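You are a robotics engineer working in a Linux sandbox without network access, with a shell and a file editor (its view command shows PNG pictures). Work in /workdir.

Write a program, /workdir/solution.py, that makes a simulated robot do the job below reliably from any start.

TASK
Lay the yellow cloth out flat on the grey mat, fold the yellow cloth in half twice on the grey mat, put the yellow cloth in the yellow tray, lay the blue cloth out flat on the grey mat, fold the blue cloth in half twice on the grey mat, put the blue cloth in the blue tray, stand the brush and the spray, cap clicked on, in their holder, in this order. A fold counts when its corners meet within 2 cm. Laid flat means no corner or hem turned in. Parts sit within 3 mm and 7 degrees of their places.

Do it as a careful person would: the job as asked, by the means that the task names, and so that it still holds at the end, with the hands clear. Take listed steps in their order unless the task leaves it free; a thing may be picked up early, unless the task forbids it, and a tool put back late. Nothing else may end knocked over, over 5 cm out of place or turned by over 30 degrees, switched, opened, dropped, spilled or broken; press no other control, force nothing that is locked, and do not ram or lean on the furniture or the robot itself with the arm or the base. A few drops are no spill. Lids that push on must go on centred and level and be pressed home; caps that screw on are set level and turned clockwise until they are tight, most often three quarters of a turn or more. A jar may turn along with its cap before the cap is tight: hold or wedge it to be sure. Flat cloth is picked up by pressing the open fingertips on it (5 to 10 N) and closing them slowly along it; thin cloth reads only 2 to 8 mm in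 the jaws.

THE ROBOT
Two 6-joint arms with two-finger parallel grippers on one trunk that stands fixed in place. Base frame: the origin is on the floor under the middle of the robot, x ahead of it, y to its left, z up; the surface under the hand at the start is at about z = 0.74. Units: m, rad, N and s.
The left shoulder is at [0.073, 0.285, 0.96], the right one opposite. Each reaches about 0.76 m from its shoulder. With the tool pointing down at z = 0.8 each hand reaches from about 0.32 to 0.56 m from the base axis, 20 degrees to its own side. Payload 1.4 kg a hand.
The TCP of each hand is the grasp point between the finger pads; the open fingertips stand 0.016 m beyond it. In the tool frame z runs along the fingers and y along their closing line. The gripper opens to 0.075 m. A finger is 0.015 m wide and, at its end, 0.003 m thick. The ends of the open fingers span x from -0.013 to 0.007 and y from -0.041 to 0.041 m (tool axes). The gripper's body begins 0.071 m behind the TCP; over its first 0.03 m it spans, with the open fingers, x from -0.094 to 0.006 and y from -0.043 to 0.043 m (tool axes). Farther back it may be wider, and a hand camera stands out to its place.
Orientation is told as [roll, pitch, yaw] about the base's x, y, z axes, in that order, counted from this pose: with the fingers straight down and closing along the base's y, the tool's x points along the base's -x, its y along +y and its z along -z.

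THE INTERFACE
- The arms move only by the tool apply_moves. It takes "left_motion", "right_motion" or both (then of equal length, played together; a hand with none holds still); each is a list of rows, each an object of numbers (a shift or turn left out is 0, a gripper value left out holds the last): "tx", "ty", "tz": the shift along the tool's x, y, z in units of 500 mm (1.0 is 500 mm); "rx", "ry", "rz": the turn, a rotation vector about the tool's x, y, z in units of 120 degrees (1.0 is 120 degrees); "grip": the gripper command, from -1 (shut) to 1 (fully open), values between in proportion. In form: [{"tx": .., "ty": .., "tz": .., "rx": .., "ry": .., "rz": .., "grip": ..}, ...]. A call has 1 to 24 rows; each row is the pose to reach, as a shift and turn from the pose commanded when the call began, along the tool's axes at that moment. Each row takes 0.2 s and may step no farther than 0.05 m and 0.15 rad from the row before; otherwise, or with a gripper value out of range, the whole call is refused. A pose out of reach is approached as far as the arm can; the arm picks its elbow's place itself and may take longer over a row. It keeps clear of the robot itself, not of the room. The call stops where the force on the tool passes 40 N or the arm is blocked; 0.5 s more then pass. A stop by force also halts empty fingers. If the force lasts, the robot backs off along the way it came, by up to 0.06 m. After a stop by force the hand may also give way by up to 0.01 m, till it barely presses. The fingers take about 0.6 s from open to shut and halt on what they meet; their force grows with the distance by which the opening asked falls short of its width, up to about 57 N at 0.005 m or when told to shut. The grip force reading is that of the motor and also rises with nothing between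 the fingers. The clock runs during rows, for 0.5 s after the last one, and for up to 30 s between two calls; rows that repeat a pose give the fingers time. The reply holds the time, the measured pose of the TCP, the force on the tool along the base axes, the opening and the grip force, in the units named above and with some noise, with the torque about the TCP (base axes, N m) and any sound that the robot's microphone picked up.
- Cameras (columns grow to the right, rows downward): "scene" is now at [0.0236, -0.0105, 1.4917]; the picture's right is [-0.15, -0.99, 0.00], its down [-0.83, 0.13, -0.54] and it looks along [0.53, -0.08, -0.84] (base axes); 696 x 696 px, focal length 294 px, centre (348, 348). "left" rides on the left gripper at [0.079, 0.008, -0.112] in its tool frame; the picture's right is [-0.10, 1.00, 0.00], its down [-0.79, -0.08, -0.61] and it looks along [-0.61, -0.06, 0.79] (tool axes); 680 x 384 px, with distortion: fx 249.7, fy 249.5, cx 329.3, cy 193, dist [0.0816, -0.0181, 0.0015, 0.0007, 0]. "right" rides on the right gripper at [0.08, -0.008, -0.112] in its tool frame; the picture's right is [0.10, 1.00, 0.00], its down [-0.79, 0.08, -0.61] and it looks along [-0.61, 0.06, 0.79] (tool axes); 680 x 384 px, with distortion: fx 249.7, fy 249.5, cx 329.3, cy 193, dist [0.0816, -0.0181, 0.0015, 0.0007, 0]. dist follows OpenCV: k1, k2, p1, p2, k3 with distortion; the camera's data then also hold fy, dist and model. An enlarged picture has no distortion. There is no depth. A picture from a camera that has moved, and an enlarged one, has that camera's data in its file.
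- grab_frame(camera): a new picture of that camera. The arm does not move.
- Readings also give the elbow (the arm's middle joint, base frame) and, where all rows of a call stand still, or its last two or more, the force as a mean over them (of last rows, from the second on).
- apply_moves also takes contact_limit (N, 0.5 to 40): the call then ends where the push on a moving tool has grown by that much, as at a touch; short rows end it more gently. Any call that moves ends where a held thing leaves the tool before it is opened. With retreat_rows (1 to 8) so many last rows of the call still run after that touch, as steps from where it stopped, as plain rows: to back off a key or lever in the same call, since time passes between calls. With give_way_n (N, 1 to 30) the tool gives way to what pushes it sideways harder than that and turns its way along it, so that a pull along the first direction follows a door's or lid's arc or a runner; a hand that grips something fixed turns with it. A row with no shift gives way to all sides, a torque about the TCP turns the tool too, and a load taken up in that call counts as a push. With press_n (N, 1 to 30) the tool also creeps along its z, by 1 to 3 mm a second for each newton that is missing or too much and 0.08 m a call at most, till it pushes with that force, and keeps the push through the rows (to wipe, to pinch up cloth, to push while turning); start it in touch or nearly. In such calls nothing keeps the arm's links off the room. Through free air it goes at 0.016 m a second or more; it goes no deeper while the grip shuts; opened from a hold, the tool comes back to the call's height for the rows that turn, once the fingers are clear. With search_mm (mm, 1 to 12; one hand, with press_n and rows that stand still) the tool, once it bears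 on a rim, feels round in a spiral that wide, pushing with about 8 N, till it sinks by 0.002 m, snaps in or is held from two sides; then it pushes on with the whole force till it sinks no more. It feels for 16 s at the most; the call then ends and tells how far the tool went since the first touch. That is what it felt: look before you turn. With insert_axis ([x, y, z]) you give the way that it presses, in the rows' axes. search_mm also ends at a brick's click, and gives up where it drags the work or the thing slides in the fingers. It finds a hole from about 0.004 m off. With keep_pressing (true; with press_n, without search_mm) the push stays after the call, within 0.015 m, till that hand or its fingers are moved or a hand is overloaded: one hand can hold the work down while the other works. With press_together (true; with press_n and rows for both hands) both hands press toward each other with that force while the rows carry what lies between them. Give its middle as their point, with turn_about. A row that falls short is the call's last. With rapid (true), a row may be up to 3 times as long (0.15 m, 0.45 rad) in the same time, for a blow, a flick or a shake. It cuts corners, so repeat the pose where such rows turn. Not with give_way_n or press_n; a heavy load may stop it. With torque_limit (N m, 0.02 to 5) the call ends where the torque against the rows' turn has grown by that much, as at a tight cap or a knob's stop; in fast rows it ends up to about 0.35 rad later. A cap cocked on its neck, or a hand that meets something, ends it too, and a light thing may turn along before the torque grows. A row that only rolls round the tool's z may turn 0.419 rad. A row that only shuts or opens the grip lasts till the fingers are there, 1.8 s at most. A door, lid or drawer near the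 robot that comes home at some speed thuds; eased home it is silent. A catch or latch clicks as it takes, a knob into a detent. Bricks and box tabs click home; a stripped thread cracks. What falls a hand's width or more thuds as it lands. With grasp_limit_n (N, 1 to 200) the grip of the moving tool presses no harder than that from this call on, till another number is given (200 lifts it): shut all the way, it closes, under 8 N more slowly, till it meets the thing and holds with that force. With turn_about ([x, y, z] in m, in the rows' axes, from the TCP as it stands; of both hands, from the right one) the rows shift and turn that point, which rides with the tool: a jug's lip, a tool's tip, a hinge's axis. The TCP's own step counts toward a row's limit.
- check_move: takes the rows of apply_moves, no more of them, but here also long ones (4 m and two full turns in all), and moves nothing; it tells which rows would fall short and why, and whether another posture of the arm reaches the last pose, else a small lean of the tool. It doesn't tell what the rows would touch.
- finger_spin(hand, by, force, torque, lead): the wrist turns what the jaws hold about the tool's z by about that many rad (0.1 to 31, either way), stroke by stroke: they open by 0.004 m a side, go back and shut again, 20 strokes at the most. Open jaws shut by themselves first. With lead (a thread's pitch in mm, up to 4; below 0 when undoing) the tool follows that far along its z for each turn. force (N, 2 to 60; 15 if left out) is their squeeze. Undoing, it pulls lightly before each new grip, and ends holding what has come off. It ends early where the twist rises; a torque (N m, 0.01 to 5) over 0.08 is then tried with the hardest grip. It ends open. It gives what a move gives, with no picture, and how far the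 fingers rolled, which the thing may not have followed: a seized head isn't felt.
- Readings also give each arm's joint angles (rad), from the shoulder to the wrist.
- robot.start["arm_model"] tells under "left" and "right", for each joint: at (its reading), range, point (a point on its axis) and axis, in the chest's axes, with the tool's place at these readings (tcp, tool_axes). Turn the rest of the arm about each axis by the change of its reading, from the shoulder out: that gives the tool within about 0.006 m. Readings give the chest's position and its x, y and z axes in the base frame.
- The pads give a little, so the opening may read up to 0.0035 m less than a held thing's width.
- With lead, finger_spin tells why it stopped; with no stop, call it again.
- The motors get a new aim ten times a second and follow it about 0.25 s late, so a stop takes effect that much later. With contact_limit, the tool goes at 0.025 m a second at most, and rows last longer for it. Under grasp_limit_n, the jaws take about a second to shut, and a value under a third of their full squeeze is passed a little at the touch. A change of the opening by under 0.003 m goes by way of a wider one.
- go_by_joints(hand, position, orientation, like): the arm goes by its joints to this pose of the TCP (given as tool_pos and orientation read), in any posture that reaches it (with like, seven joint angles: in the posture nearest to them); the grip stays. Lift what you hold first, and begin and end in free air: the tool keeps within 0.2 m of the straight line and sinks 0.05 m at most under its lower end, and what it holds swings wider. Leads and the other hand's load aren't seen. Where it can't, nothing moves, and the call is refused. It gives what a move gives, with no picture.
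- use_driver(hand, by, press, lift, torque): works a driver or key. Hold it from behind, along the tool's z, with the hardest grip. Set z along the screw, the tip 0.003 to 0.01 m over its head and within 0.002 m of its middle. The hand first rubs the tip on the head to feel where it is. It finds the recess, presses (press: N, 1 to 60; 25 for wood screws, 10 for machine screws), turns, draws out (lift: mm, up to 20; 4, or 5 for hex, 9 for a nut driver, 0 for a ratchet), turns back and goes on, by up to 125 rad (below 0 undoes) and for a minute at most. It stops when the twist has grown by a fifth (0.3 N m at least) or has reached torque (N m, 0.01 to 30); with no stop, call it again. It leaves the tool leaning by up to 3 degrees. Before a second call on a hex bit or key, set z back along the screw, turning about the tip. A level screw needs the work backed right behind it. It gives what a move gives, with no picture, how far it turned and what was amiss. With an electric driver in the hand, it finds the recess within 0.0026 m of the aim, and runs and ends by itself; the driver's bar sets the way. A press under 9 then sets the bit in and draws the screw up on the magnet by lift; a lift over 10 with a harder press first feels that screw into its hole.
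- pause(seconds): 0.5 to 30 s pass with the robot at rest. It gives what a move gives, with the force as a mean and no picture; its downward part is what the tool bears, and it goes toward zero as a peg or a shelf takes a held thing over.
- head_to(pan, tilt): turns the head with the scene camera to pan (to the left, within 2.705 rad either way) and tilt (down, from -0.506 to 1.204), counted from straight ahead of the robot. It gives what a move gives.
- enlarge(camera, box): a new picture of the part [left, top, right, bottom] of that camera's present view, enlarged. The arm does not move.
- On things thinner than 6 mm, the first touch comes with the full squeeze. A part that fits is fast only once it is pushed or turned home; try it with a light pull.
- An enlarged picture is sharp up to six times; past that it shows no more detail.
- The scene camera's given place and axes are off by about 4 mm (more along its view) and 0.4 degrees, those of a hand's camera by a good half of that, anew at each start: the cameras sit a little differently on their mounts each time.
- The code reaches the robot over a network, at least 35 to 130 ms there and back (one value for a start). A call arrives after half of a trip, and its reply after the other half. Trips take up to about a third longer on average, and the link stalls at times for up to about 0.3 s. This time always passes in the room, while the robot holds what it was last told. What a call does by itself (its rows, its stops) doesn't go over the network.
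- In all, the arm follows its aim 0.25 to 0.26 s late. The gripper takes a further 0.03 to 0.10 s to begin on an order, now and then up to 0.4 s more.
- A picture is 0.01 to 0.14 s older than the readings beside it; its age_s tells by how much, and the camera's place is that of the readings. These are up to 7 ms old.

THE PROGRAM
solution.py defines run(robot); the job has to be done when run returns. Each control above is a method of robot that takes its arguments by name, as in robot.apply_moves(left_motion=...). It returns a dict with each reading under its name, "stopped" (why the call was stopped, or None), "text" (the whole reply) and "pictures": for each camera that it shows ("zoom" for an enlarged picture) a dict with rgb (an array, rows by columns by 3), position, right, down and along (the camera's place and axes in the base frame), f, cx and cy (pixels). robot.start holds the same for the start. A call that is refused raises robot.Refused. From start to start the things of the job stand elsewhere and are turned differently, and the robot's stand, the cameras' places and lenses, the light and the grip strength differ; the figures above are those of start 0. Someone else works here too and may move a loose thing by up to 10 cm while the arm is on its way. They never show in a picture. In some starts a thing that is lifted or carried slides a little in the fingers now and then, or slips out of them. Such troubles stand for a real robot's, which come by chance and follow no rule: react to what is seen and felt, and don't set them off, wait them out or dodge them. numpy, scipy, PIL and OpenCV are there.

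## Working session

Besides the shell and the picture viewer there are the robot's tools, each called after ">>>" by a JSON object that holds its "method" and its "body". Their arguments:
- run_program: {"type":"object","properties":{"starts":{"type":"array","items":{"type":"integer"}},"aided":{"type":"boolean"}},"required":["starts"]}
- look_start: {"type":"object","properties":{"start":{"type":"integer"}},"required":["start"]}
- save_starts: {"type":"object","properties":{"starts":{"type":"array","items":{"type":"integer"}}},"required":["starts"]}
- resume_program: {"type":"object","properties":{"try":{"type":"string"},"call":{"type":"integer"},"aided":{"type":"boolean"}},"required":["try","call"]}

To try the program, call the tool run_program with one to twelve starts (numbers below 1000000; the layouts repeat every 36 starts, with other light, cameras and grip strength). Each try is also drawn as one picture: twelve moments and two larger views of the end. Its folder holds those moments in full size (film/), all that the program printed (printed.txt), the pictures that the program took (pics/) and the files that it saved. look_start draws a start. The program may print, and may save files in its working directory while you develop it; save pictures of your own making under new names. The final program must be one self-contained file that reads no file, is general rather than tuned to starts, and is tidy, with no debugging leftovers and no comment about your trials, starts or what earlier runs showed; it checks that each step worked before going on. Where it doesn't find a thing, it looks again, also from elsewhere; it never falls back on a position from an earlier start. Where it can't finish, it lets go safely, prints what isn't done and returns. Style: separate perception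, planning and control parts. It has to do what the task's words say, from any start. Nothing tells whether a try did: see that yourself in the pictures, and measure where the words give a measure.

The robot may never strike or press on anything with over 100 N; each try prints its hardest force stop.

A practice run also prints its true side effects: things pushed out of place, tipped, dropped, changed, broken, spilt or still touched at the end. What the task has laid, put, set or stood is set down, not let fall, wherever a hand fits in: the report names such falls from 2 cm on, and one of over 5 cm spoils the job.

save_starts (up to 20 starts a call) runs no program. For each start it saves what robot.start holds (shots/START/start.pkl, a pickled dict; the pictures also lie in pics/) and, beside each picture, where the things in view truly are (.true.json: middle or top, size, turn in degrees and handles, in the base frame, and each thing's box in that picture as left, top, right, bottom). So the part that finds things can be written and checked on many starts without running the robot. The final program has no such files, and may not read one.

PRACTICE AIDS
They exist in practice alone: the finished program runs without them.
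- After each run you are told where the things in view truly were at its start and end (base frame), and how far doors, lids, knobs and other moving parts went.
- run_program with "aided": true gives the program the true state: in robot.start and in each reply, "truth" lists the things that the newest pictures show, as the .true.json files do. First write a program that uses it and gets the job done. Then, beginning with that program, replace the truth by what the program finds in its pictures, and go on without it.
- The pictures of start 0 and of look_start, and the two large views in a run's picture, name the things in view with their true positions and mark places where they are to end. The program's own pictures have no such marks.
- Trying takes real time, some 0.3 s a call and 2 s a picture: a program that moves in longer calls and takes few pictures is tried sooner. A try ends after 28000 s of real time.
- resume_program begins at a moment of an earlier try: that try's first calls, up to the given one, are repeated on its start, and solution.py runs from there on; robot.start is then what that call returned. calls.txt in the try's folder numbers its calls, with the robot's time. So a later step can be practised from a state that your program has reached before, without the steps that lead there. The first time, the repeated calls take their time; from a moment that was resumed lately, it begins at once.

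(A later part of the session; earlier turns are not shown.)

```bash
cd /workdir && cat dev/xlib.py dev/e9.py dev/dbg.py build.py
```

```text
def tipz(m, h):
    p = m.pose(h); return round(((p.tip[2] - TABLE) - 0.005 * abs(p.R[2, 0])) * 1e3, 1)
def state(m, hs):
    return ' | '.join(f"{h[0]} {m.pose(h).tip[:2].round(3)} z={tipz(m,h)} tilt={np.degrees(m.pose(h).R[2,1]):.1f} w={m.width(h)*1e3:.1f} g={m.reply[h+'_gripper_force']:.0f} F={m.force(h).round(0)}" for h in hs) + f" t={m.reply['time_s']} #{_CALLS[0]}"
def ways(lst): return {h: [d[h] for d in lst] for h in lst[0]}
class X:
    def __init__(s, robot):
        s.m = Motion(robot); s.c = Cameras(s.m); s.mat = set_up(s.m, s.c); s.room = Room(s.m.arms, s.mat); DBG(s.mat, NOW(s.m), _os.getcwd())
        s.rng = np.random.default_rng(int(robot.start['pictures']['scene']['f'] * 1e4)); s.strip = {h: [] for h in HANDS}; s.photos = True; s.final = 0.0; s.rows = 8; s.swing = False
    def snap(s, hs, label):
        for h in hs if s.photos and label.startswith(getattr(s,'keep','')) else ():
            im = cv2.resize(s.c.enlarged(h, [235, 75, 435, 188]).rgb, (400, 226), interpolation=cv2.INTER_AREA); im = np.clip(im.astype(np.float32) ** 0.8 * 3.3, 0, 255).astype(np.uint8)
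            cv2.putText(im, f'{h[0]} {label} w={s.m.width(h)*1e3:.1f}', (3, 16), 0, 0.55, (255, 0, 255), 2); s.strip[h].append(im)
    def flush(s, name):
        for h in HANDS:
            if s.strip[h]: SAVE(f'strip_{name}_{h[0]}', np.hstack(s.strip[h])); s.strip[h] = []
    def land(s, poses, force):
        m = s.m; up = {h: p.moved(0.008 * UP) for h, p in poses.items()}
        m.move({h: [p] for h, p in up.items()}, speed=0.15); m.settle(up, reach=0.002, turn=0.008, tries=2)
        L = m.press(poses, force); DBG(' landed', state(m, poses), 'miss', [((m.pose(h).tip - p.tip)[:2] * 1e3).round(1).tolist() for h, p in poses.items()])
        return L
    def approach(s, P):
        ends = {h: p.pose(0.04) for h, p in P.items()}; via = s.room.way_in(ends)
        if via is None or s.m.travel(ways(via + [ends]), openings={h: p.opening for h, p in P.items()}): raise Failed('approach')
    def close(s, P, L, floor):
        m = s.m; R = {}; rows = s.rows
        for h, p in P.items():
            R[h] = [(m.arms[h].reading_for(p.pose(floor, p.opening * max(0, 1 - (k + 1.5) / rows))).led(L[h]).moved(0.001 * (k % 2) * np.r_[along(p.yaw), 0]), s.final + (p.opening - s.final) * (1 - (k + 1) / rows)) for k in range(rows)]
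        cut = m.play(R)
        if cut: m.grip(dict.fromkeys(P, s.final))
        DBG(' closed', bool(cut), state(m, P))
    def pinch(s, P, press=6, floor=0.001, tries=3):
        m = s.m; s.approach(P); todo = dict(P)
        for k in range(tries):
            L = s.land({h: p.pose(floor) for h, p in todo.items()}, press + 4 * k); s.snap(todo, 'landed')
            s.close(todo, L, floor); s.snap(todo, 'closed')
            todo = {h: p for h, p in todo.items() if m.width(h) < 0.0005}
            if not todo: return True
            DBG(' MISSED', list(todo), k)
            m.grip({h: p.opening for h, p in todo.items()}); m.move({h: [p.pose(0.02)] for h, p in todo.items()})
        return False
    def withdraw(s, hs, dz=0.05):
        m = s.m; up = {h: s.room.raised(h, m.pose(h), dz * UP) or m.pose(h).moved(dz * UP) for h in hs}
        m.move(ways([up]), speed=0.15); s.snap(hs, 'up'); via = s.room.way_in(up) or []
        m.travel(ways(via + [{h: parking_pose(h) for h in hs}]))
    def spread(s, S, onward, floor, sweep, top, press):
        m = s.m; on = np.r_[onward, 0]; slide = sweep + 0.009
        at0 = {h: p.pose(floor, 0.0).moved(-slide * on) for h, p in S.items()}
        P2 = {h: p.moved(top * UP + sweep * on) for h, p in at0.items()}; P3 = {h: p.moved(0.004 * UP) for h, p in at0.items()}
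        m.move({h: [p.moved(0.006 * UP)] for h, p in P2.items()}, speed=0.1, leads={h: m.lead(h) for h in S}); m.settle(P2, reach=0.003, turn=0.015, tries=2); DBG(' top', state(m, S)); s.snap(S, f'top{top}')
        m.move({h: [p.moved(-0.006 * on)] for h, p in P3.items()}, speed=0.05, leads={h: Pose(m.lead(h).p * [0, 0, 1], m.lead(h).R) for h in S}); DBG(' swept', state(m, S)); s.snap(S, f'sweep{sweep}')
        m.settle(P3, reach=0.005, turn=0.012, tries=1)
        L = m.press(at0, press); DBG(' pressed', state(m, S)); s.snap(S, f'press{press}')
        L = {h: Pose(l.p - on * (l.p @ on) + 0.005 * on, l.R) for h, l in L.items()}
        n = 11; rows = {h: [(m.arms[h].reading_for(p.pose(floor, p.opening * np.clip((k - 1) / 8, 0, 1)).moved(-slide * on * max(0, 1 - (k + 1) / 4))).led(L[h]), s.final + (p.opening - s.final) * np.clip((k - 2) / 8, 0, 1)) for k in range(n)] for h, p in S.items()}
        m.play(rows); DBG(' spread', state(m, S), [p.place.round(3).tolist() for p in S.values()]); s.snap(S, 'spread')
    def carry(s, plan, name, floor=0.001, speed=0.15, sweep=0.022, top=0.027, press=4, squeeze=9, release=0.016):
        m = s.m; P = plan.pinches; DBG('carry', name, sweep, top, press, {h: (p.place.round(3).tolist(), round(np.degrees(p.yaw)), round(float(p.lean), 2)) for h, p in P.items()})
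        s.widths = None
        if s.pinch(P, press=squeeze, floor=floor):
            if plan.spread:
                rest = plan.way
                if len(P) == 2:
                    m.move(ways(plan.way[:4]), speed=speed); DBG(' hung', state(m, P)); rest = plan.way[4:]; pl = [m.pose(h).tip[:2] for h in P]
                    SAVE('air', s.c.scene(pl, 0.035, 0.10).rgb)
                    if s.swing:
                        on = np.r_[plan.onward, 0]; m.play({h: [(m.command[h].moved(a * on), m.opening[h]) for a in [0.035, 0.07, 0.035, 0] * 4 + [0] * 4] for h in P}); DBG(' swung', state(m, P))
                    else: m.play({h: [(m.command[h], m.opening[h])] * 12 for h in P})
                    SAVE('air_swung' if s.swing else 'air_still', s.c.scene(pl, 0.035, 0.10).rgb)
                m.move(ways(rest), speed=speed); DBG(' carried', state(m, P)); s.widths = [round(m.width(h) * 1e3, 1) for h in P]
                s.spread(plan.spread, plan.onward, 0.001, sweep, top, press)
            elif len(P) == 2:
                m.move(ways(plan.way[:2]), speed=speed); DBG(' lifted', state(m, P)); s.snap(P, 'lifted'); SAVE('air', s.c.scene([p.place for p in P.values()], 0.13, 0.1).rgb)
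                m.move(ways(plan.way[2:-1]), speed=speed); DBG(' carried', state(m, P)); s.snap(P, 'down'); s.widths = [round(m.width(h) * 1e3, 1) for h in P]
                m.settle(plan.way[-2], reach=0.004, turn=0.05, tries=1); m.grip(dict.fromkeys(P, release)); m.move(ways(plan.way[-1:]), speed=0.06, leads={h: m.lead(h) for h in P}); s.snap(P, 'free')
            else:
                m.move(ways(plan.way[:2]), speed=speed); DBG(' lifted', state(m, P)); s.snap(P, 'lifted')
                m.move(ways(plan.way[2:]), speed=speed); m.settle(plan.way[-1], reach=0.004, turn=0.05, tries=1); DBG(' carried', state(m, P)); s.snap(P, 'down'); m.grip(dict.fromkeys(P, 0.025)); s.snap(P, 'free')
        else: m.grip(dict.fromkeys(P, 0.04))
        s.withdraw(P); s.flush(name)
    def stretch(s, P, shifts, press):
        m = s.m; s.approach(P); poses = {h: p.pose(0.001) for h, p in P.items()}; L = s.land(poses, press); R = {}
        for h, p in poses.items():
            d = np.r_[shifts[h], 0]; end = p.moved(d); arm = m.arms[h]; a = m.command[h]
            b = arm.overcoming(arm.reading_for(p), arm.reading_for(end)).led(arm.give(end, press * (0.8 * unit(d) - UP) - 2 * UP)) if norm(d) else a
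            R[h] = [(a.towards(b, min(1, (k + 1) / 8)), 0.0) for k in range(9)]
        m.play(R); DBG(' slid', state(m, P), [((m.pose(h).tip - p.tip)[:2] * 1e3).round().tolist() for h, p in poses.items()], [(d * 1e3).round().tolist() for d in shifts.values()]); s.snap(P, 'slid')
        m.move({h: [m.pose(h).moved(0.012 * UP)] for h in P}, speed=0.1); s.withdraw(P, 0.04); s.flush('stretch')
    def look(s, colour, tray, name):
        v = s.c.scene(s.mat.middle + [0, 0.03 if colour == 'yellow' else -0.05], 0.26); cl = find_cloth(v, colour, tray); q = Quad(cl); SAVE(name, v); SAVE(name, DRAW(cl, q.corners))
        DBG(name, 'area', round(cl.area * 1e4), 'len', (q.lengths * 1e3).round(), 'cgap', (q.corner_gaps * 1e3).round(), 'hgap', (q.hem_gaps * 1e3).round(), [(k.place.round(3).tolist(), round(k.quality, 2)) for k in cl.corners if k.quality > 0.05], NOW(s.m))
        return cl, q
def four(cl):
    best = None
    for q in itertools.combinations(sorted(cl.corners, key=lambda k: k.index), 4):
        p = np.array([k.place for k in q])
        e = np.r_[np.linalg.norm(p - np.roll(p, 1, 0), axis=1) - 0.25, np.linalg.norm(p - np.roll(p, 2, 0), axis=1)[:2] - 0.3536]
        if best is None or norm(e) < best[0]: best = (norm(e), q)
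    return best
def run(robot):
    try: go(robot)
    except Exception as e:
        import traceback; DBG(traceback.format_exc())
def quad_corners(cl,q):
    out=[]
    for k,p in enumerate(q.corners):
        near=[c for c in cl.corners if norm(c.place-p)<0.014]; i=int(np.linalg.norm(cl.outline-p,axis=1).argmin())
        best=max(near,key=lambda c:c.square,default=None); ed=np.array([unit(q.corners[k-1]-p),unit(q.corners[(k+1)%4]-p)])
        if best is None or best.square<0.3: best=Corner(p,i,ed,None,1.57,0.0,0.0)
        else: best=Corner(best.place,best.index,ed,None,1.57,best.square,best.quality)
        out.append(best)
    return out
def quadlike(cl,q): return q is not None and cl.area>0.057 and abs(q.lengths-0.25).max()<0.02
def pairs(cl,q):
    if quadlike(cl,q):
        K=quad_corners(cl,q); return [(-K[i].square-K[(i+1)%4].square,K[i],K[(i+1)%4],0.25) for i in range(4)]
    out=[]; n=len(cl.outline)
    for a,b in itertools.permutations([k for k in cl.corners if k.angle<2.2],2):
        arc=(b.index-a.index)%n; ch=norm(a.place-b.place)
        if not(0.13<ch<0.275) or arc>340: continue
        bulge=max(0,(-(cl.stretch(a.index,0,arc)-a.place)@left_of(unit(b.place-a.place))).max())
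        L=min(0.25,ch+0.6*(arc/1e3-ch)) if bulge<0.02 else min(0.25,ch)
        sharp=lambda k:max(k.quality,0.3*np.clip((2.1-k.angle)/0.6,0,1))
        out.append((sharp(a)+sharp(b)-15*abs(L-0.25)-12*bulge,a,b,L))
    return sorted(out,key=lambda t:-t[0])[:4]
def pull(x,cl,hands):
    room,mat=x.room,x.mat; opts=[]
    for K in cl.corners:
        out=unit(K.place-cl.middle)
        for d in itertools.product(np.arange(-0.12,0.13,0.04),repeat=2):
            dest=mat.place(d); u=unit(dest-K.place); L=norm(dest-K.place)
            if L<0.08 or K.angle>2.2: continue
            opts.append((norm(dest-0.17*u-mat.middle)*6-out@u*1.0-K.quality*0.5-0.2*(2.2-K.angle),K,dest))
    for _,K,dest in sorted(opts,key=lambda t:t[0])[:60]:
        for h in sorted(HANDS,key=lambda h:-SIDE[h]*K.place[1])[:1]:
            if norm(dest-x.m.arms[h].base[:2])>0.60: continue
            p=plan_drag(room,h,cl,K,[dest],0.055)
            if p and room.way_in({h:p.pinches[h].pose(0.04)}) is not None: return p
def one(x,place,yaw,**k):
    o=[(2*(p.lean-0.1)**2+abs(p.yaw-azimuth(x.room,h,place))*0.1+norm(place-x.m.arms[h].base[:2]),h,p) for h in HANDS for p, in leaning_pinches(x.room,h,[place],yaw,**k)[:1]]
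    return min(o,key=lambda t:t[0])[1:] if o else (None,None)
def plan_stretch(room,cl,q,k):
    ends=[q.corners[k],q.corners[(k+2)%4]]; d=unit(ends[0]-ends[1]); missing=0.3536-norm(ends[0]-ends[1]); spots=[]
    for e,sg in zip(ends,(-1,1)):
        pts=e+np.outer(np.arange(0,0.06,0.001),sg*d); ok=cl.grid.look_up(cl.depth,pts)>0.010
        if not ok.any(): return None
        spots.append(pts[ok.argmax()])
    e1=min((q.corners[(k+j)%4]-ends[1] for j in (1,3)),key=lambda e:abs(norm(e)-0.25)); e1=unit(e1); ideal=ends[1]+0.25*(e1+left_of(e1)*np.sign(left_of(e1)@d))
    shifts=[ideal-ends[0]+0.012*d,d*0]; order=(0,1) if spots[0][1]>spots[1][1] else (1,0); options={}
    for h,i in zip(HANDS,order):
        o=[]
        for t in (0,-0.5,0.5,-1,1):
            yaw=azimuth(room,h,spots[i])+t; pl=spots[i]+0.004*along(yaw)
            o+=[(2*(p.lean-0.15)**2+0.2*abs(t),p) for p,_ in leaning_pinches(room,h,[pl,pl+shifts[i]],yaw,opening=0.0) if p.lean>0.05]
        options[h]=sorted(o,key=lambda t:t[0])
    pair=pair_of_pinches(room,options)
    return pair and (pair[1],{h:shifts[i] for h,i in zip(HANDS,order)},missing)
def go(robot):
    x=X(robot); m,c,mat,room=x.m,x.c,x.mat,x.room; rng=x.rng; no=int(_os.getcwd().split('start')[-1]); col='blue' if no in BLUE else 'yellow'; side=1 if col=='yellow' else -1
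    x.keep=('closed','top','spread','slid'); trays={}; x.final=FINAL[no]*1e-3
    for cc,sg in (('yellow',1),('blue',-1)):
        v=c.scene(mat.place([[-0.24,0.08*sg],[0.25,0.47*sg]])); trays[cc]=find_tray(v,cc); room.things[cc]=rim_balls(trays[cc])
        if cc==col: cl=find_cloth(v,cc,trays[cc]); SAVE('heap',v); SAVE('heap',DRAW(cl))
    tray=trays[col]; c.whole('scene')
    for n in ('screen spray','dust brush','spray cap'):
        if n in m.truth: t=m.truth[n]; room.things[n]=column_balls(t['centre'],t['size'][0]/2,t['size'][2])
    room.things['holder']=np.vstack([column_balls(mat.place([dx,-0.43]),0.022,0.025) for dx in (-0.03,0,0.03)])
    cy=np.clip(0,mat.middle[1]-0.025,mat.middle[1]+0.025); targets=[np.array([mat.middle[0]+dx,cy]) for dx in (-0.01,-0.025,-0.04,0.01,0.025)]
    q=None
    def gaps(cl,q,pl,pr):
        K=quad_corners(cl,q); i,j=(int(np.linalg.norm(q.corners-pp,axis=1).argmin()) for pp in (pl,pr)); return [f'{q.corner_gaps[n]*1e3:.0f}/{K[n].square:.1f}' for n in (i,j,(2*i-j)%4,(2*j-i)%4)]
    for k in range(9):
        if m.reply['time_s']>(165 if no in FOLD else 270): break
        if no in FOLD and k>1 and quadlike(cl,q) and cl.area>0.059: break
        tail=float(rng.choice([0.008,0.013])); sweep=float(rng.choice([0.012,0.02])); top=tail+0.009; plans=[]; t0=_time.time(); x.swing=bool(rng.random()<0.65)
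        if norm(cl.middle-mat.middle)<0.17:
            for sc,a,b,L in pairs(cl,q):
                p=plan_hang(room,cl,a,b,targets,L,(1.57,0.009,tail,0.044,0.0))
                if p: plans.append((p[0]-4*sc,p[1],a,b,L))
        DBG('plan time',round(_time.time()-t0,1))
        if not plans:
            p=pull(x,cl,HANDS)
            if not p: DBG('no plan'); return
            x.carry(p,'drag',sweep=0.018,top=0.022); DBG('RES drag final',x.final,'w',x.widths); cl,q=x.look(col,tray,'dragged'); continue
        _,p,a,b,L=min(plans,key=lambda p:p[0]); DBG('pair',a.place,b.place,round(a.quality,2),round(b.quality,2),round(L,3))
        before=gaps(cl,q,p.pinches['left'].place,p.pinches['right'].place); a0=cl.area
        SAVE('plan',DRAW(cl,[pp.place+sg*pp.opening/2*left_of(along(pp.yaw)) for pp in p.pinches.values() for sg in (-1,1)]))
        x.carry(p,'hang',speed=0.18,sweep=sweep,top=round(top,3)); cl,q=x.look(col,tray,'laid'); ends=[p.spread[h].place for h in HANDS]
        DBG('RES',col,'final',x.final,'tail',tail,'sweep',sweep,'swing',int(x.swing),'way',int(p.onward[0]),'area',round(a0*1e4),round(cl.area*1e4),'before',*before,'after',*gaps(cl,q,*ends),'hem',int(q.hem_gaps.max()*1e3),'w',x.widths)
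        for e in ends:
            if cl.area<0.045 or cl.area>0.0615: break
            st=plan_stretch(room,cl,q,int(np.linalg.norm(q.corners-e,axis=1).argmin()))
            if not st or st[2]<0.006: DBG('no stretch',st and st[2]); continue
            a0=cl.area; press=float(rng.choice([3,5])); x.stretch(st[0],st[1],press); cl,q=x.look(col,tray,'stretched')
            DBG('RES stretch press',press,'missing',round(st[2]*1e3),'area',round(a0*1e4),round(cl.area*1e4),'after',*gaps(cl,q,*ends),'hem',int(q.hem_gaps.max()*1e3))
    if no not in FOLD: return
    opening,squeeze,final=FOLD[no]; x.keep=''
    t0=_time.time(); p=plan_first_fold(room,q,side,((0.008,0.008),opening)); DBG('plan time',round(_time.time()-t0,1),p and p.onward)
    x.carry(p,'fold1',speed=0.12); u=p.onward; cl,q=x.look(col,tray,'fold1')
    x.keep='trial'; x.rows=12
    for share,(op,sq,fin,edge) in zip((0.2,0.8),TRIALS[no]):
        k=int((q.midpoints@u).argmin()); a,b=q.corners[k],q.corners[(k+1)%4]; d=left_of(unit(b-a)); e=a+share*(b-a); e=cl.outline[np.linalg.norm(cl.outline-e,axis=1).argmin()]; x.final=fin*1e-3
        if edge:
            for half in (1,-1):
                yaw=heading(d)+half*np.pi/2; an=np.sign(left_of(along(yaw))@d); h,p=one(x,e+(edge-op/2)*d,yaw,opening=op,anchor=an,roll=-an*0.06)
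                if h: break
        else: h,p=one(x,e+0.014*d,heading(d),opening=op)
        DBG('layers',op,sq,fin,edge,h,p)
        if not h: continue
        if x.pinch({h:p},press=sq,floor=0.002,tries=1):
            x.snap([h],f'trial{op} {sq} {fin}'); w0=m.width(h); m.move({h:[p.pose(0.045,0.0)]},speed=0.08); DBG('RES layers',op,sq,fin,edge,'w',w0,state(m,[h])); x.snap([h],'trial up'); SAVE('trial',c.scene(e,0.1).rgb); m.move({h:[p.pose(0.006,0.0)]},speed=0.08)
            L=m.press({h:p.pose(0.002,0.0)},6); m.play({h:[(m.arms[h].reading_for(p.pose(0.002,op*(j+1)/6)).led(L[h]),op*(j+1)/6) for j in range(6)]})
        else: m.grip({h:op})
        x.withdraw([h]); x.flush('layers')
    x.keep=''; cl,q=x.look(col,tray,'trials'); k=int((q.midpoints@u).argmax()); x.final=final*1e-3
    p=plan_second_fold(room,q.midpoints[k],q.midpoints[(k+2)%4],0.25,side,(0.008,0.010),opening); DBG('fold2',p and p.onward)
    holder=min(HANDS,key=lambda h:norm(p.pinches[h].place-q.midpoints[k])); closed=p.way[-1][holder].tip[:2]
    x.carry(p,'fold2',speed=0.1,floor=0.002,squeeze=squeeze,release=0.02); cl,q=x.look(col,tray,'fold2')
    k=int(np.linalg.norm(q.corners-closed,axis=1).argmin()); d=q.inward(k); tip=cl.outline[(cl.outline@d).argmin()]; h='left' if side>0 else 'right'
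    p=plan_stow(room,h,tip,d,tray,(0,0.012,0.04,0.06),0.05); DBG('stow',bool(p))
    x.carry(p,'stow',speed=0.1,floor=0.003); v=c.scene(tray.middle,0.12); SAVE('tray',v.rgb)
BLUE=(1,4,24)
FINAL={6:3,7:2,12:3,15:2,2:3,0:2,1:2,4:3,24:2,3:3,8:4,9:2}
FOLD={6:(0.075,8,4),7:(0.075,14,4),12:(0.06,14,3),15:(0.075,8,0),2:(0.06,20,4),0:(0.075,14,3)}
TRIALS={6:((0.075,15,4,0),(0.04,6,4,0.03)),7:((0.06,8,4,0),(0.05,22,4,0)),12:((0.075,8,4,0),(0.04,6,3,0.02)),15:((0.06,15,4,0),(0.075,4,4,0)),2:((0.075,8,0,0),(0.05,6,4,0.04)),0:((0.075,22,4,0),(0.05,15,3,0))}

import pickle as _pk, time as _time, os as _os
np.set_printoptions(precision=4, suppress=True, linewidth=200)
_T0 = _time.time()
def DBG(*a):
    with open('log.txt', 'a') as f: print(*a, file=f)
_N = [0]
def SAVE(name, obj):
    _N[0] += 1
    if isinstance(obj, np.ndarray):
        cv2.imwrite(f'd{_N[0]:03d}_{name}.jpg', obj[..., ::-1] if obj.ndim == 3 else obj, [1, 92])
    else:
        d = {k: ((v.p, v.R) if isinstance(v, Pose) else v) for k, v in obj.__dict__.items()}
        _pk.dump(d, open(f'd{_N[0]:03d}_{name}.pk', 'wb'))
def LOAD(f):
    v = View.__new__(View); d = _pk.load(open(f, 'rb'))
    v.__dict__.update({k: (Pose(*x) if isinstance(x, tuple) else x) for k, x in d.items()}); return v
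_call = Motion.call
_CALLS = [0]
def _logged(self, name, **k):
    t0 = self.reply['time_s']; r = _call(self, name, **k); _CALLS[0] += 1
    n = len(k.get('left_motion', k.get('right_motion', [])))
    with open('texts.txt', 'a') as f: print(f'#{_CALLS[0]} {name} rows={n} dt={r.get("time_s", t0) - t0:.1f}', ' | '.join(l for l in r['text'].split('\n') if not any(w in l for w in ('elbow', 'chest', 'torque:', 'head pan', 'orientation'))) if name == 'apply_moves' else '', file=f)
    cut = r.get('stopped') or next((key + ' ' + str(r[key]) for key in r if 'out of reach' in key), None)
    extra = [l for l in r['text'].split('\n') if ('sound' in l or 'leant' in l or 'heard' in l)]
    if cut or extra: DBG('   !', _CALLS[0], name, cut, extra)
    if 'truth' in r: self.truth = {**getattr(self, 'truth', {}), **{t['name']: t for t in r['truth']}}
    return r
Motion.call = _logged
def NOW(m): return f"[#{_CALLS[0]} t={m.reply['time_s']} real={_time.time()-_T0:.0f}]"
def DRAW(cloth, marks=(), scale=2):
    im = cv2.resize(cloth.top, None, fx=scale, fy=scale, interpolation=cv2.INTER_CUBIC)
    P = lambda p: tuple(int(v) for v in np.round((cloth.grid.pixel(p) + 0.5) * scale - 0.5))
    for c in cloth.corners:
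        col = (255, 0, 0) if c.quality > 0.3 else (255, 255, 255)
        cv2.circle(im, P(c.place), 4, col, 1)
        cv2.putText(im, f'{c.quality:.2f}', P(c.place + 0.012 * c.inward), 0, 0.5, col, 1)
    for p in marks: cv2.drawMarker(im, P(p), (255, 0, 255), 1, 12, 2)
    cv2.putText(im, f'A={cloth.area*1e4:.0f}', (2, im.shape[0] - 5), 0, 0.6, (0, 255, 0), 1)
    n = max(im.shape[:2] + (330 * scale,)); out = np.zeros((n, n, 3), np.uint8); out[:im.shape[0], :im.shape[1]] = im
    return out
def STATE(m, hs=('right',)):
    def tipz(h): p = m.pose(h); return round(((p.tip[2] - TABLE) - 0.005 * abs(p.R[2, 0])) * 1e3, 1)
    return ' | '.join(f"{h[0]} {m.pose(h).tip[:2].round(3)} z={tipz(h)} tilt={np.degrees(m.pose(h).R[2,1]):.1f} w={m.width(h)*1e3:.1f} g={m.reply[h+'_gripper_force']:.0f} F={m.force(h).round(0)}" for h in hs) + f" t={m.reply['time_s']} #{_CALLS[0]}"
_NAMES = {'brush': 'dust brush', 'spray': 'screen spray', 'cap': 'spray cap'}
def TRUTH(hand, b):
    T = getattr(hand.motion, 'truth', {}); t = T.get(_NAMES[b.kind.name])
    if not t or 'grey mat' not in T: return (b.foot - [0, 0, TABLE]).round(4).tolist()
    c = np.array(t['centre']) + np.r_[hand.room.mat.middle - T['grey mat']['top'][:2], 0]
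    return f"err{((b.foot + b.axis * t['size'][2] / 2 - c) * 1e3).round(1).tolist()} tilt{t.get('tilt')}"
def SIGHT(hand, view, body, seen, tag='sight'):
    im = view.rgb.copy()
    for b, col in ((body, (0, 255, 0)), (seen, (255, 0, 255))):
        for p in view.project(silhouette(b.kind, b.foot, b.axis, view.pose.p)) if b else (): cv2.circle(im, tuple(np.round(np.clip(p, -9, 999)).astype(int).tolist()), 2, col, -1)
    SAVE(f'{tag}_{body.kind.name}', im); SAVE(f'{tag}_{body.kind.name}', view)
    DBG(' ', tag, body.kind.name, 'expected', TRUTH(hand, body), 'seen', seen and (((seen.foot - body.foot) * 1e3).round(1).tolist(), TRUTH(hand, seen), round(float(likeness(view, item_mask(view, body.kind.colour), body.kind, seen.foot, seen.axis)), 2)))
"""build.py [experiment.py] | build.py final : concatenates src/ into solution.py (and dev/S.py for offline use)."""
import glob,sys,re
src=''.join(open(f).read() for f in sorted(glob.glob('/workdir/src/*.py')))
dbg=open('/workdir/dev/dbg.py').read()
open('/workdir/dev/S.py','w').write(src+dbg)
if len(sys.argv)>1 and sys.argv[1]=='final':
    out=''.join(l for l in src.splitlines(True) if not re.match(r'\s*(DBG|SAVE)\(',l) and '#DEV' not in l).rstrip()+'\n'
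else:
    out=src+dbg+''.join(open(f).read() for f in sys.argv[1:])
compile(out,'solution.py','exec')
open('/workdir/solution.py','w').write(out)
```

```bash
cd /workdir && cat src/35_items.py src/47_itemplan.py
```

```text
# ----------------------------------------------------------------------------
# Perception: brush, spray, cap and holder
# ----------------------------------------------------------------------------

@dataclass(frozen=True)
class Kind:
    """A round thing, known by the cylinder of one colour that makes its foot."""
    name: str
    colour: str
    radius: float
    coloured: float  # how far up that cylinder goes
    height: float
    grip_height: float


BRUSH = Kind("brush", "brown", 0.011, 0.048, 0.094, 0.043)
SPRAY = Kind("spray", "teal", 0.016, 0.062, 0.095, 0.047)
CAP = Kind("cap", "black", 0.012, 0.029, 0.029, 0.023)
CAP_SEAT, NOZZLE_TOP = 0.066, 0.092
HOLDER_HALF, HOLDER_FLOOR, HOLDER_RIM = np.array([0.065, 0.027]), 0.003, 0.022
SOCKETS = {BRUSH: (0.025, 0.016), SPRAY: (-0.0235, 0.021)}  # place along the holder, outer radius


@dataclass
class Body:
    kind: Kind
    foot: np.ndarray
    axis: np.ndarray

    @property
    def stands(self):
        return self.axis[2] > 0.9

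    @property
    def middle(self):
        """Of its coloured cylinder."""
        return self.foot + self.axis * self.kind.coloured / 2

    def balls(self):
        radius = self.kind.radius + 0.003
        return np.array([[*(self.foot + z * self.axis), radius]
                         for z in np.linspace(radius / 2, self.kind.height - radius / 2, int(self.kind.height / 0.01))])

    def box(self, margin=0.003):
        return (self.balls()[:, None, :3] + (self.kind.radius + margin) * np.vstack([np.eye(3), -np.eye(3)])).reshape(-1, 3)


def item_mask(view, colour):
    """Where the picture has this colour, told by its ratio to the table's."""
    rgb = cv2.GaussianBlur(view.rgb, (0, 0), 0.7)
    plain = rgb[::3, ::3][saturation(rgb[::3, ::3]) < 0.25]
    table = np.median(plain[brightness(plain) >= 0.7 * np.percentile(brightness(plain), 97)], axis=0)
    hue, tint, light = np.moveaxis(cv2.cvtColor((rgb / table).astype(np.float32), cv2.COLOR_RGB2HSV), -1, 0)
    return {"brown": (abs(hue - 28) < 13) & (tint > 0.2) & (light > 0.18) & (light < 0.85),
            "teal": (abs(hue - 174) < 18) & (tint > 0.16) & (light > 0.18),
            "red": (abs(wrap(hue - 2, 360)) < 13) & (tint > 0.35) & (light > 0.12),
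            "black": (light < 0.46) & (tint * light < 0.05)}[colour].astype(np.uint8)


def picked(image, pixels, outside=0.0):
    return ndimage.map_coordinates(image, np.moveaxis(pixels, -1, 0)[::-1], order=1, cval=outside, output=float)


def silhouette(kind, feet, axis, eye, grow=0.0):
    """For each place of the foot, points on the coloured cylinder's outline as it is seen from eye."""
    sight = eye - feet - axis * kind.coloured / 2
    rise = (sight @ axis)[..., None]
    front = (sight - rise * axis) * np.sign(rise)
    front /= np.linalg.norm(front, axis=-1, keepdims=True)
    marks = [(angle, -grow) for angle in np.linspace(-1.3, 1.3, 9)]
    marks += [(side * np.pi / 2, share * kind.coloured) for side in (-1, 1) for share in np.linspace(0.1, 0.9, 6)]
    if kind.coloured == kind.height:
        marks += [(np.pi + angle, kind.coloured + grow) for angle in np.linspace(-1.3, 1.3, 9)]
    angles, heights = np.array(marks).T[..., None]
    radial = np.cos(angles) * front[..., None, :] + np.sin(angles) * np.cross(axis, front)[..., None, :]
    return feet[..., None, :] + heights * axis + (kind.radius + grow) * radial


def likeness(view, mask, kind, feet, axis):
    """Near 1 where the mask fills the thing's outline and ends there."""
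    inside, outside = (picked(mask, view.project(silhouette(kind, feet, axis, view.pose.p, grow))).mean(-1)
                       for grow in (-0.0025, 0.002))
    return inside - outside


def find_body(view, kind, hidden=None, level=0.0, lying=False, near=None, least=0.62):
    """The thing as it stands on this level, or as it lies there; or None."""
    mask = item_mask(view, kind.colour)
    mask = mask if hidden is None else mask * (hidden == 0)
    rows, columns = np.nonzero(mask[::3, ::3] * (view.rays(np.moveaxis(np.indices(mask.shape)[::-1, ::3, ::3], 0, -1))[..., 2] < -0.2))
    if len(rows) < 5:
        return None
    middles = view.on_level(3 * np.c_[columns, rows], level + (kind.radius if lying else kind.coloured / 2))
    middles = np.unique(np.round(middles / 0.002), axis=0)[:, :2] * 0.002
    if near is not None:
        middles = middles[np.linalg.norm(middles - near[0][:2], axis=1) < near[1]]
    middles = np.c_[middles, np.full(len(middles), TABLE + level + (kind.radius if lying else kind.coloured / 2))]
    best = (least, None)
    for axis in [np.r_[along(angle), 0.0] for angle in np.radians(np.arange(0, 360, 10))] if lying else [UP]:
        feet = middles - axis * kind.coloured / 2
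        scores = likeness(view, mask, kind, feet, axis)
        if len(scores) and scores.max() > best[0]:
            best = (scores.max(), Body(kind, feet[scores.argmax()], axis))
    return best[1] and refine_body(view, mask, best[1])


def fit_outline(view, mask, outline, reaches):
    """Change three numbers till outline(numbers, grow) runs along the edges that bound the mask.

    Returns the numbers, and which points of the outline have found such an edge.
    """
    light, x = np.log(cv2.GaussianBlur(view.rgb, (0, 0), 1.0).astype(np.float32) + 12), np.zeros(3)
    for reach in reaches:
        pixels = np.array([view.project(outline(x, grow)) for grow in np.linspace(-reach, reach, 31)])
        bounds = (picked(mask, pixels[0]) > 0.5) & (picked(mask, pixels[-1], 1.0) < 0.5)
        step = np.linalg.norm([np.gradient(picked(light[..., k], pixels), axis=0) for k in range(3)], axis=0)
        step *= ndimage.maximum_filter1d(abs(np.gradient(picked(mask, pixels), axis=0)), 11, axis=0) > 0
        weight = np.clip(step - 0.6 * step.max(0), 0, None)[..., None] + 1e-12
        edges, across = (weight * pixels).sum(0) / weight.sum(0), pixels[-1] - pixels[0]
        across *= 2000 * reach / (across ** 2).sum(1, keepdims=True)

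        def gaps(x):
            return np.r_[((view.project(outline(x, 0.0)) - edges) * across).sum(1) * bounds, x / 20]

        x = least_squares(gaps, x, loss="cauchy", f_scale=250 * reach).x
    return x, bounds & (abs(gaps(x)[:-3]) < 0.8)


def refine_body(view, mask, body):
    def shifted(x):
        return Body(body.kind, body.foot + [x[0] / 1000, x[1] / 1000, 0.0], rot([0, 0, x[2] / 30]) @ body.axis)

    def outline(x, grow):
        return silhouette(body.kind, shifted(x).foot, shifted(x).axis, view.pose.p, grow)

    return shifted(fit_outline(view, mask, outline, (0.004, 0.002))[0])


def holder_outline(holder, eye, grow=0.0):
    """Points on the plate's outline as it is seen from eye."""
    corners, points = holder.place(SQUARE * HOLDER_HALF), []
    for a, b in zip(corners, np.roll(corners, -1, 0)):
        edge = unit(b - a)
        height = 0.0 if left_of(edge) @ (eye[:2] - a) < 0 else HOLDER_FLOOR
        points += [at(a + way * edge - grow * left_of(edge), height) for way in np.linspace(0.007, norm(b - a) - 0.007, 20)]
    return np.array(points)


def socket_place(holder, kind):
    return holder.place([SOCKETS[kind][0], 0.0])


def find_holder(view, guess=None):
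    """The red plate, with its x toward the small socket; or None."""
    mask, reaches = item_mask(view, "red"), (0.005, 0.002)
    if guess is None:
        count, labels, stats, _ = cv2.connectedComponentsWithStats(mask)
        if count < 2:
            return None
        pixels = np.argwhere(labels == 1 + stats[1:, cv2.CC_STAT_AREA].argmax())[:, ::-1]
        places = view.on_level(pixels, HOLDER_FLOOR)[:, :2]
        middle = (np.percentile(places, 2, axis=0) + np.percentile(places, 98, axis=0)) / 2
        guess = Square(middle, wrap(heading(np.linalg.eigh(np.cov(places.T))[1][:, 1]), np.pi))
        reaches = (0.018, 0.01) + reaches

    def shifted(x):
        return Square(guess.middle + x[:2] / 1000, guess.yaw + x[2] / 60)

    x, found = fit_outline(view, mask, lambda x, grow: holder_outline(shifted(x), view.pose.p, grow), reaches)
    return shifted(x) if found.reshape(2, 2, -1).sum((0, 2)).min() >= 6 and found.sum() >= 20 else None


def stands_in(view, kind, place):
    """Whether the thing's colour shows upright over the rim of the socket at this place."""
    mask, side = item_mask(view, kind.colour), left_of(unit(place - view.pose.p[:2]))
    inside, outside = (picked(mask, view.project([at(place + way * reach * side, z) for way in (-1, 1)
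                                                  for z in np.linspace(0.022, 0.036, 5)])).mean()
                       for reach in (kind.radius - 0.007, kind.radius + 0.006))
    return inside - outside > 0.45


def cap_gap(view, spray):
    """How far the cap stands above its seat on the spray; None if it is not on it."""
    cap = find_body(view, CAP, level=spray.foot[2] - TABLE + CAP_SEAT, near=(spray.foot, 0.03), least=0.5)
    if cap is None:
        return None
    sight, shift = cap.middle - view.pose.p, cap.foot[:2] - spray.foot[:2]
    if abs(shift @ left_of(unit(sight[:2]))) > 0.005:
        return None
    return float(shift @ unit(sight[:2]) * -sight[2] / norm(sight[:2]))


def clutter_balls(view, known):
    """Low balls for whatever dark thing lies on the table besides the known ones."""
    mask = item_mask(view, "black")
    for body in known:
        mask &= 1 - hull_mask(view, body.box(0.006))
    grid = Grid(view.on_level(np.array(mask.shape[::-1]) / 2), 0.3, 0.008)
    points = grid.points(0.01)[view.sample(cv2.erode(mask, np.ones((7, 7), np.uint8)), grid.points(0.01)) > 0]
    return np.c_[points, np.full(len(points), 0.008)]



# ----------------------------------------------------------------------------
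# Planning: moving the brush, the spray and its cap
# ----------------------------------------------------------------------------

ITEM_HAND, ITEM_GAP, JAW_PLAY = "right", 0.004, 0.022


@dataclass
class Transfer:
    """How the hand takes a round thing and brings it upright over its place."""
    before: Pose
    grasp: Pose
    way: list
    after: np.ndarray  # the shift by which the hand leaves


def holder_balls(holder):
    return np.vstack([[[*at(socket_place(holder, kind) + radius * along(angle), HOLDER_RIM - 0.002), 0.001]
                       for angle in np.arange(0, 2 * np.pi, 0.5)] for kind, (_, radius) in SOCKETS.items()])


def in_hand(body, pose):
    """The thing in the tool's axes."""
    return Body(body.kind, pose.R.T @ (body.foot - pose.p), pose.R.T @ body.axis)


def carried(held, pose):
    return Body(held.kind, pose.p + pose.R @ held.foot, pose.R @ held.axis)


def placing(held, foot, axes):
    """The pose, turned nearly like axes, at which the held thing stands upright with its foot there."""
    axes = rot(np.cross(axes @ held.axis, UP)) @ axes
    return Pose(foot - axes @ held.foot, axes)


def grasps(room, body):
    """Poses that take the thing across its axis, with their costs and the hand's lean once the thing stands."""
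    middle = body.foot + body.kind.grip_height * body.axis
    if body.stands:
        bearing = azimuth(room, ITEM_HAND, middle)
        return [(0.1 * turn ** 2 + 2 * (lean - 0.3) ** 2, Pose(middle, tool_axes(bearing + turn, lean)), lean)
                for turn in np.arange(-1.8, 1.9, 0.3) for lean in np.arange(-0.6, 0.9, 0.1)]
    return [(abs(lean - 0.8), Pose(at(middle, 0.02), tool_axes(heading(way * body.axis), -way * lean)), way * (np.pi / 2 - lean))
            for way in (1, -1) for lean in np.arange(0.3, 1.2, 0.1)]


def tightness(room, kind, poses, ignore):
    """A cost for the hand's nearness to things and to its joints' ends at these poses; None if it cannot be there."""
    margin = min(room.arms[ITEM_HAND].margin(pose) for pose in poses)
    if margin < 0.08:
        return None
    gap = min(room.gap(ITEM_HAND, pose, 2 * kind.radius + JAW_PLAY, ignore) for pose in poses)
    return None if gap < ITEM_GAP else 60 * max(0.0, 0.018 - gap) + 2 * max(0.0, 0.2 - margin)


def leaving(room, kind, pose, ignore):
    """The cheapest shift that takes the open fingers clear of the thing they are around, and its cost; or None."""
    options = []
    for share in (1.0, 0.5, 0.0):
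        shift = unit(UP - share * (UP + pose.R[:, 2])) * (kind.height - kind.grip_height + 0.03)
        cost = tightness(room, kind, [pose, pose.moved(shift / 2), pose.moved(shift)], ignore)
        options += [] if cost is None else [(cost + 0.1 * (1 - share), shift)]
    return min(options, key=lambda option: option[0], default=None)


def carrying(room, held, grasp, above, ignore):
    """The lowest way from the grasp to the pose above the place that keeps hand and thing clear; or None."""
    others = np.vstack([balls for name, balls in room.things.items() if name != held.kind.name])
    for height in np.arange(0.035, 0.14, 0.02):
        rises = [max(0.0, TABLE + height - carried(held, pose).foot[2]) for pose in (grasp, above)]
        ends = [room.raised(ITEM_HAND, pose, rise * UP, least=ITEM_GAP, ignore=ignore) for pose, rise in zip((grasp, above), rises)]
        if not all(ends):
            return None
        for bulge in (0.0, 0.04, 0.08):
            outward = np.r_[bulge * along(azimuth(room, ITEM_HAND, (grasp.p + above.p) / 2)), 0.0]
            way = [ends[0].towards(ends[1], share).moved(4 * share * (1 - share) * outward) for share in np.linspace(0, 1, 9)]
            if all(clearance(carried(held, pose).balls(), others) > 0.002 for pose in way[1:-1]) and \
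                    room.allows(ITEM_HAND, *way[1:-1], least=0.008, opening=2 * held.kind.radius, ignore=ignore[:1]):
                return way[::2] + [above]
    return None


def plan_transfer(room, body, foot, entry, onto=()):
    """Take the thing and stand its foot at this point, coming straight down from entry above it; or None."""
    kind, ignore = body.kind, (body.kind.name, *onto)
    bearing, options = azimuth(room, ITEM_HAND, foot), []
    for cost, grasp, lean in grasps(room, body):
        before = leaving(room, kind, grasp, ignore[:1])
        options += [(cost + before[0], grasp, before[1], lean)] if before else []
    plans = []
    for cost, grasp, before, lean in sorted(options, key=lambda option: option[0]):
        if len(plans) >= 4:
            break
        held, ends = in_hand(body, grasp), []
        for turn in np.arange(-1.8, 1.9, 0.3):
            end = placing(held, foot, tool_axes(bearing + turn, lean))
            after, above = leaving(room, kind, end, ignore), tightness(room, kind, [end.moved(entry * UP)], ignore)
            swing = norm(rot_vector(end.R @ grasp.R.T))
            ends += [(after[0] + above + 0.1 * turn ** 2 + 0.1 * swing, end, after[1])] if after and above is not None and swing < 2.8 else []
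        for more, end, after in sorted(ends, key=lambda option: option[0])[:3]:
            way = carrying(room, held, grasp, end.moved(entry * UP), ignore)
            if way and all(room.way_in({ITEM_HAND: pose}) is not None for pose in (grasp.moved(before), end.moved(after))):
                plans.append((cost + more, Transfer(grasp.moved(before), grasp, way, after)))
                break
    return min(plans, key=lambda plan: plan[0])[1] if plans else None
```

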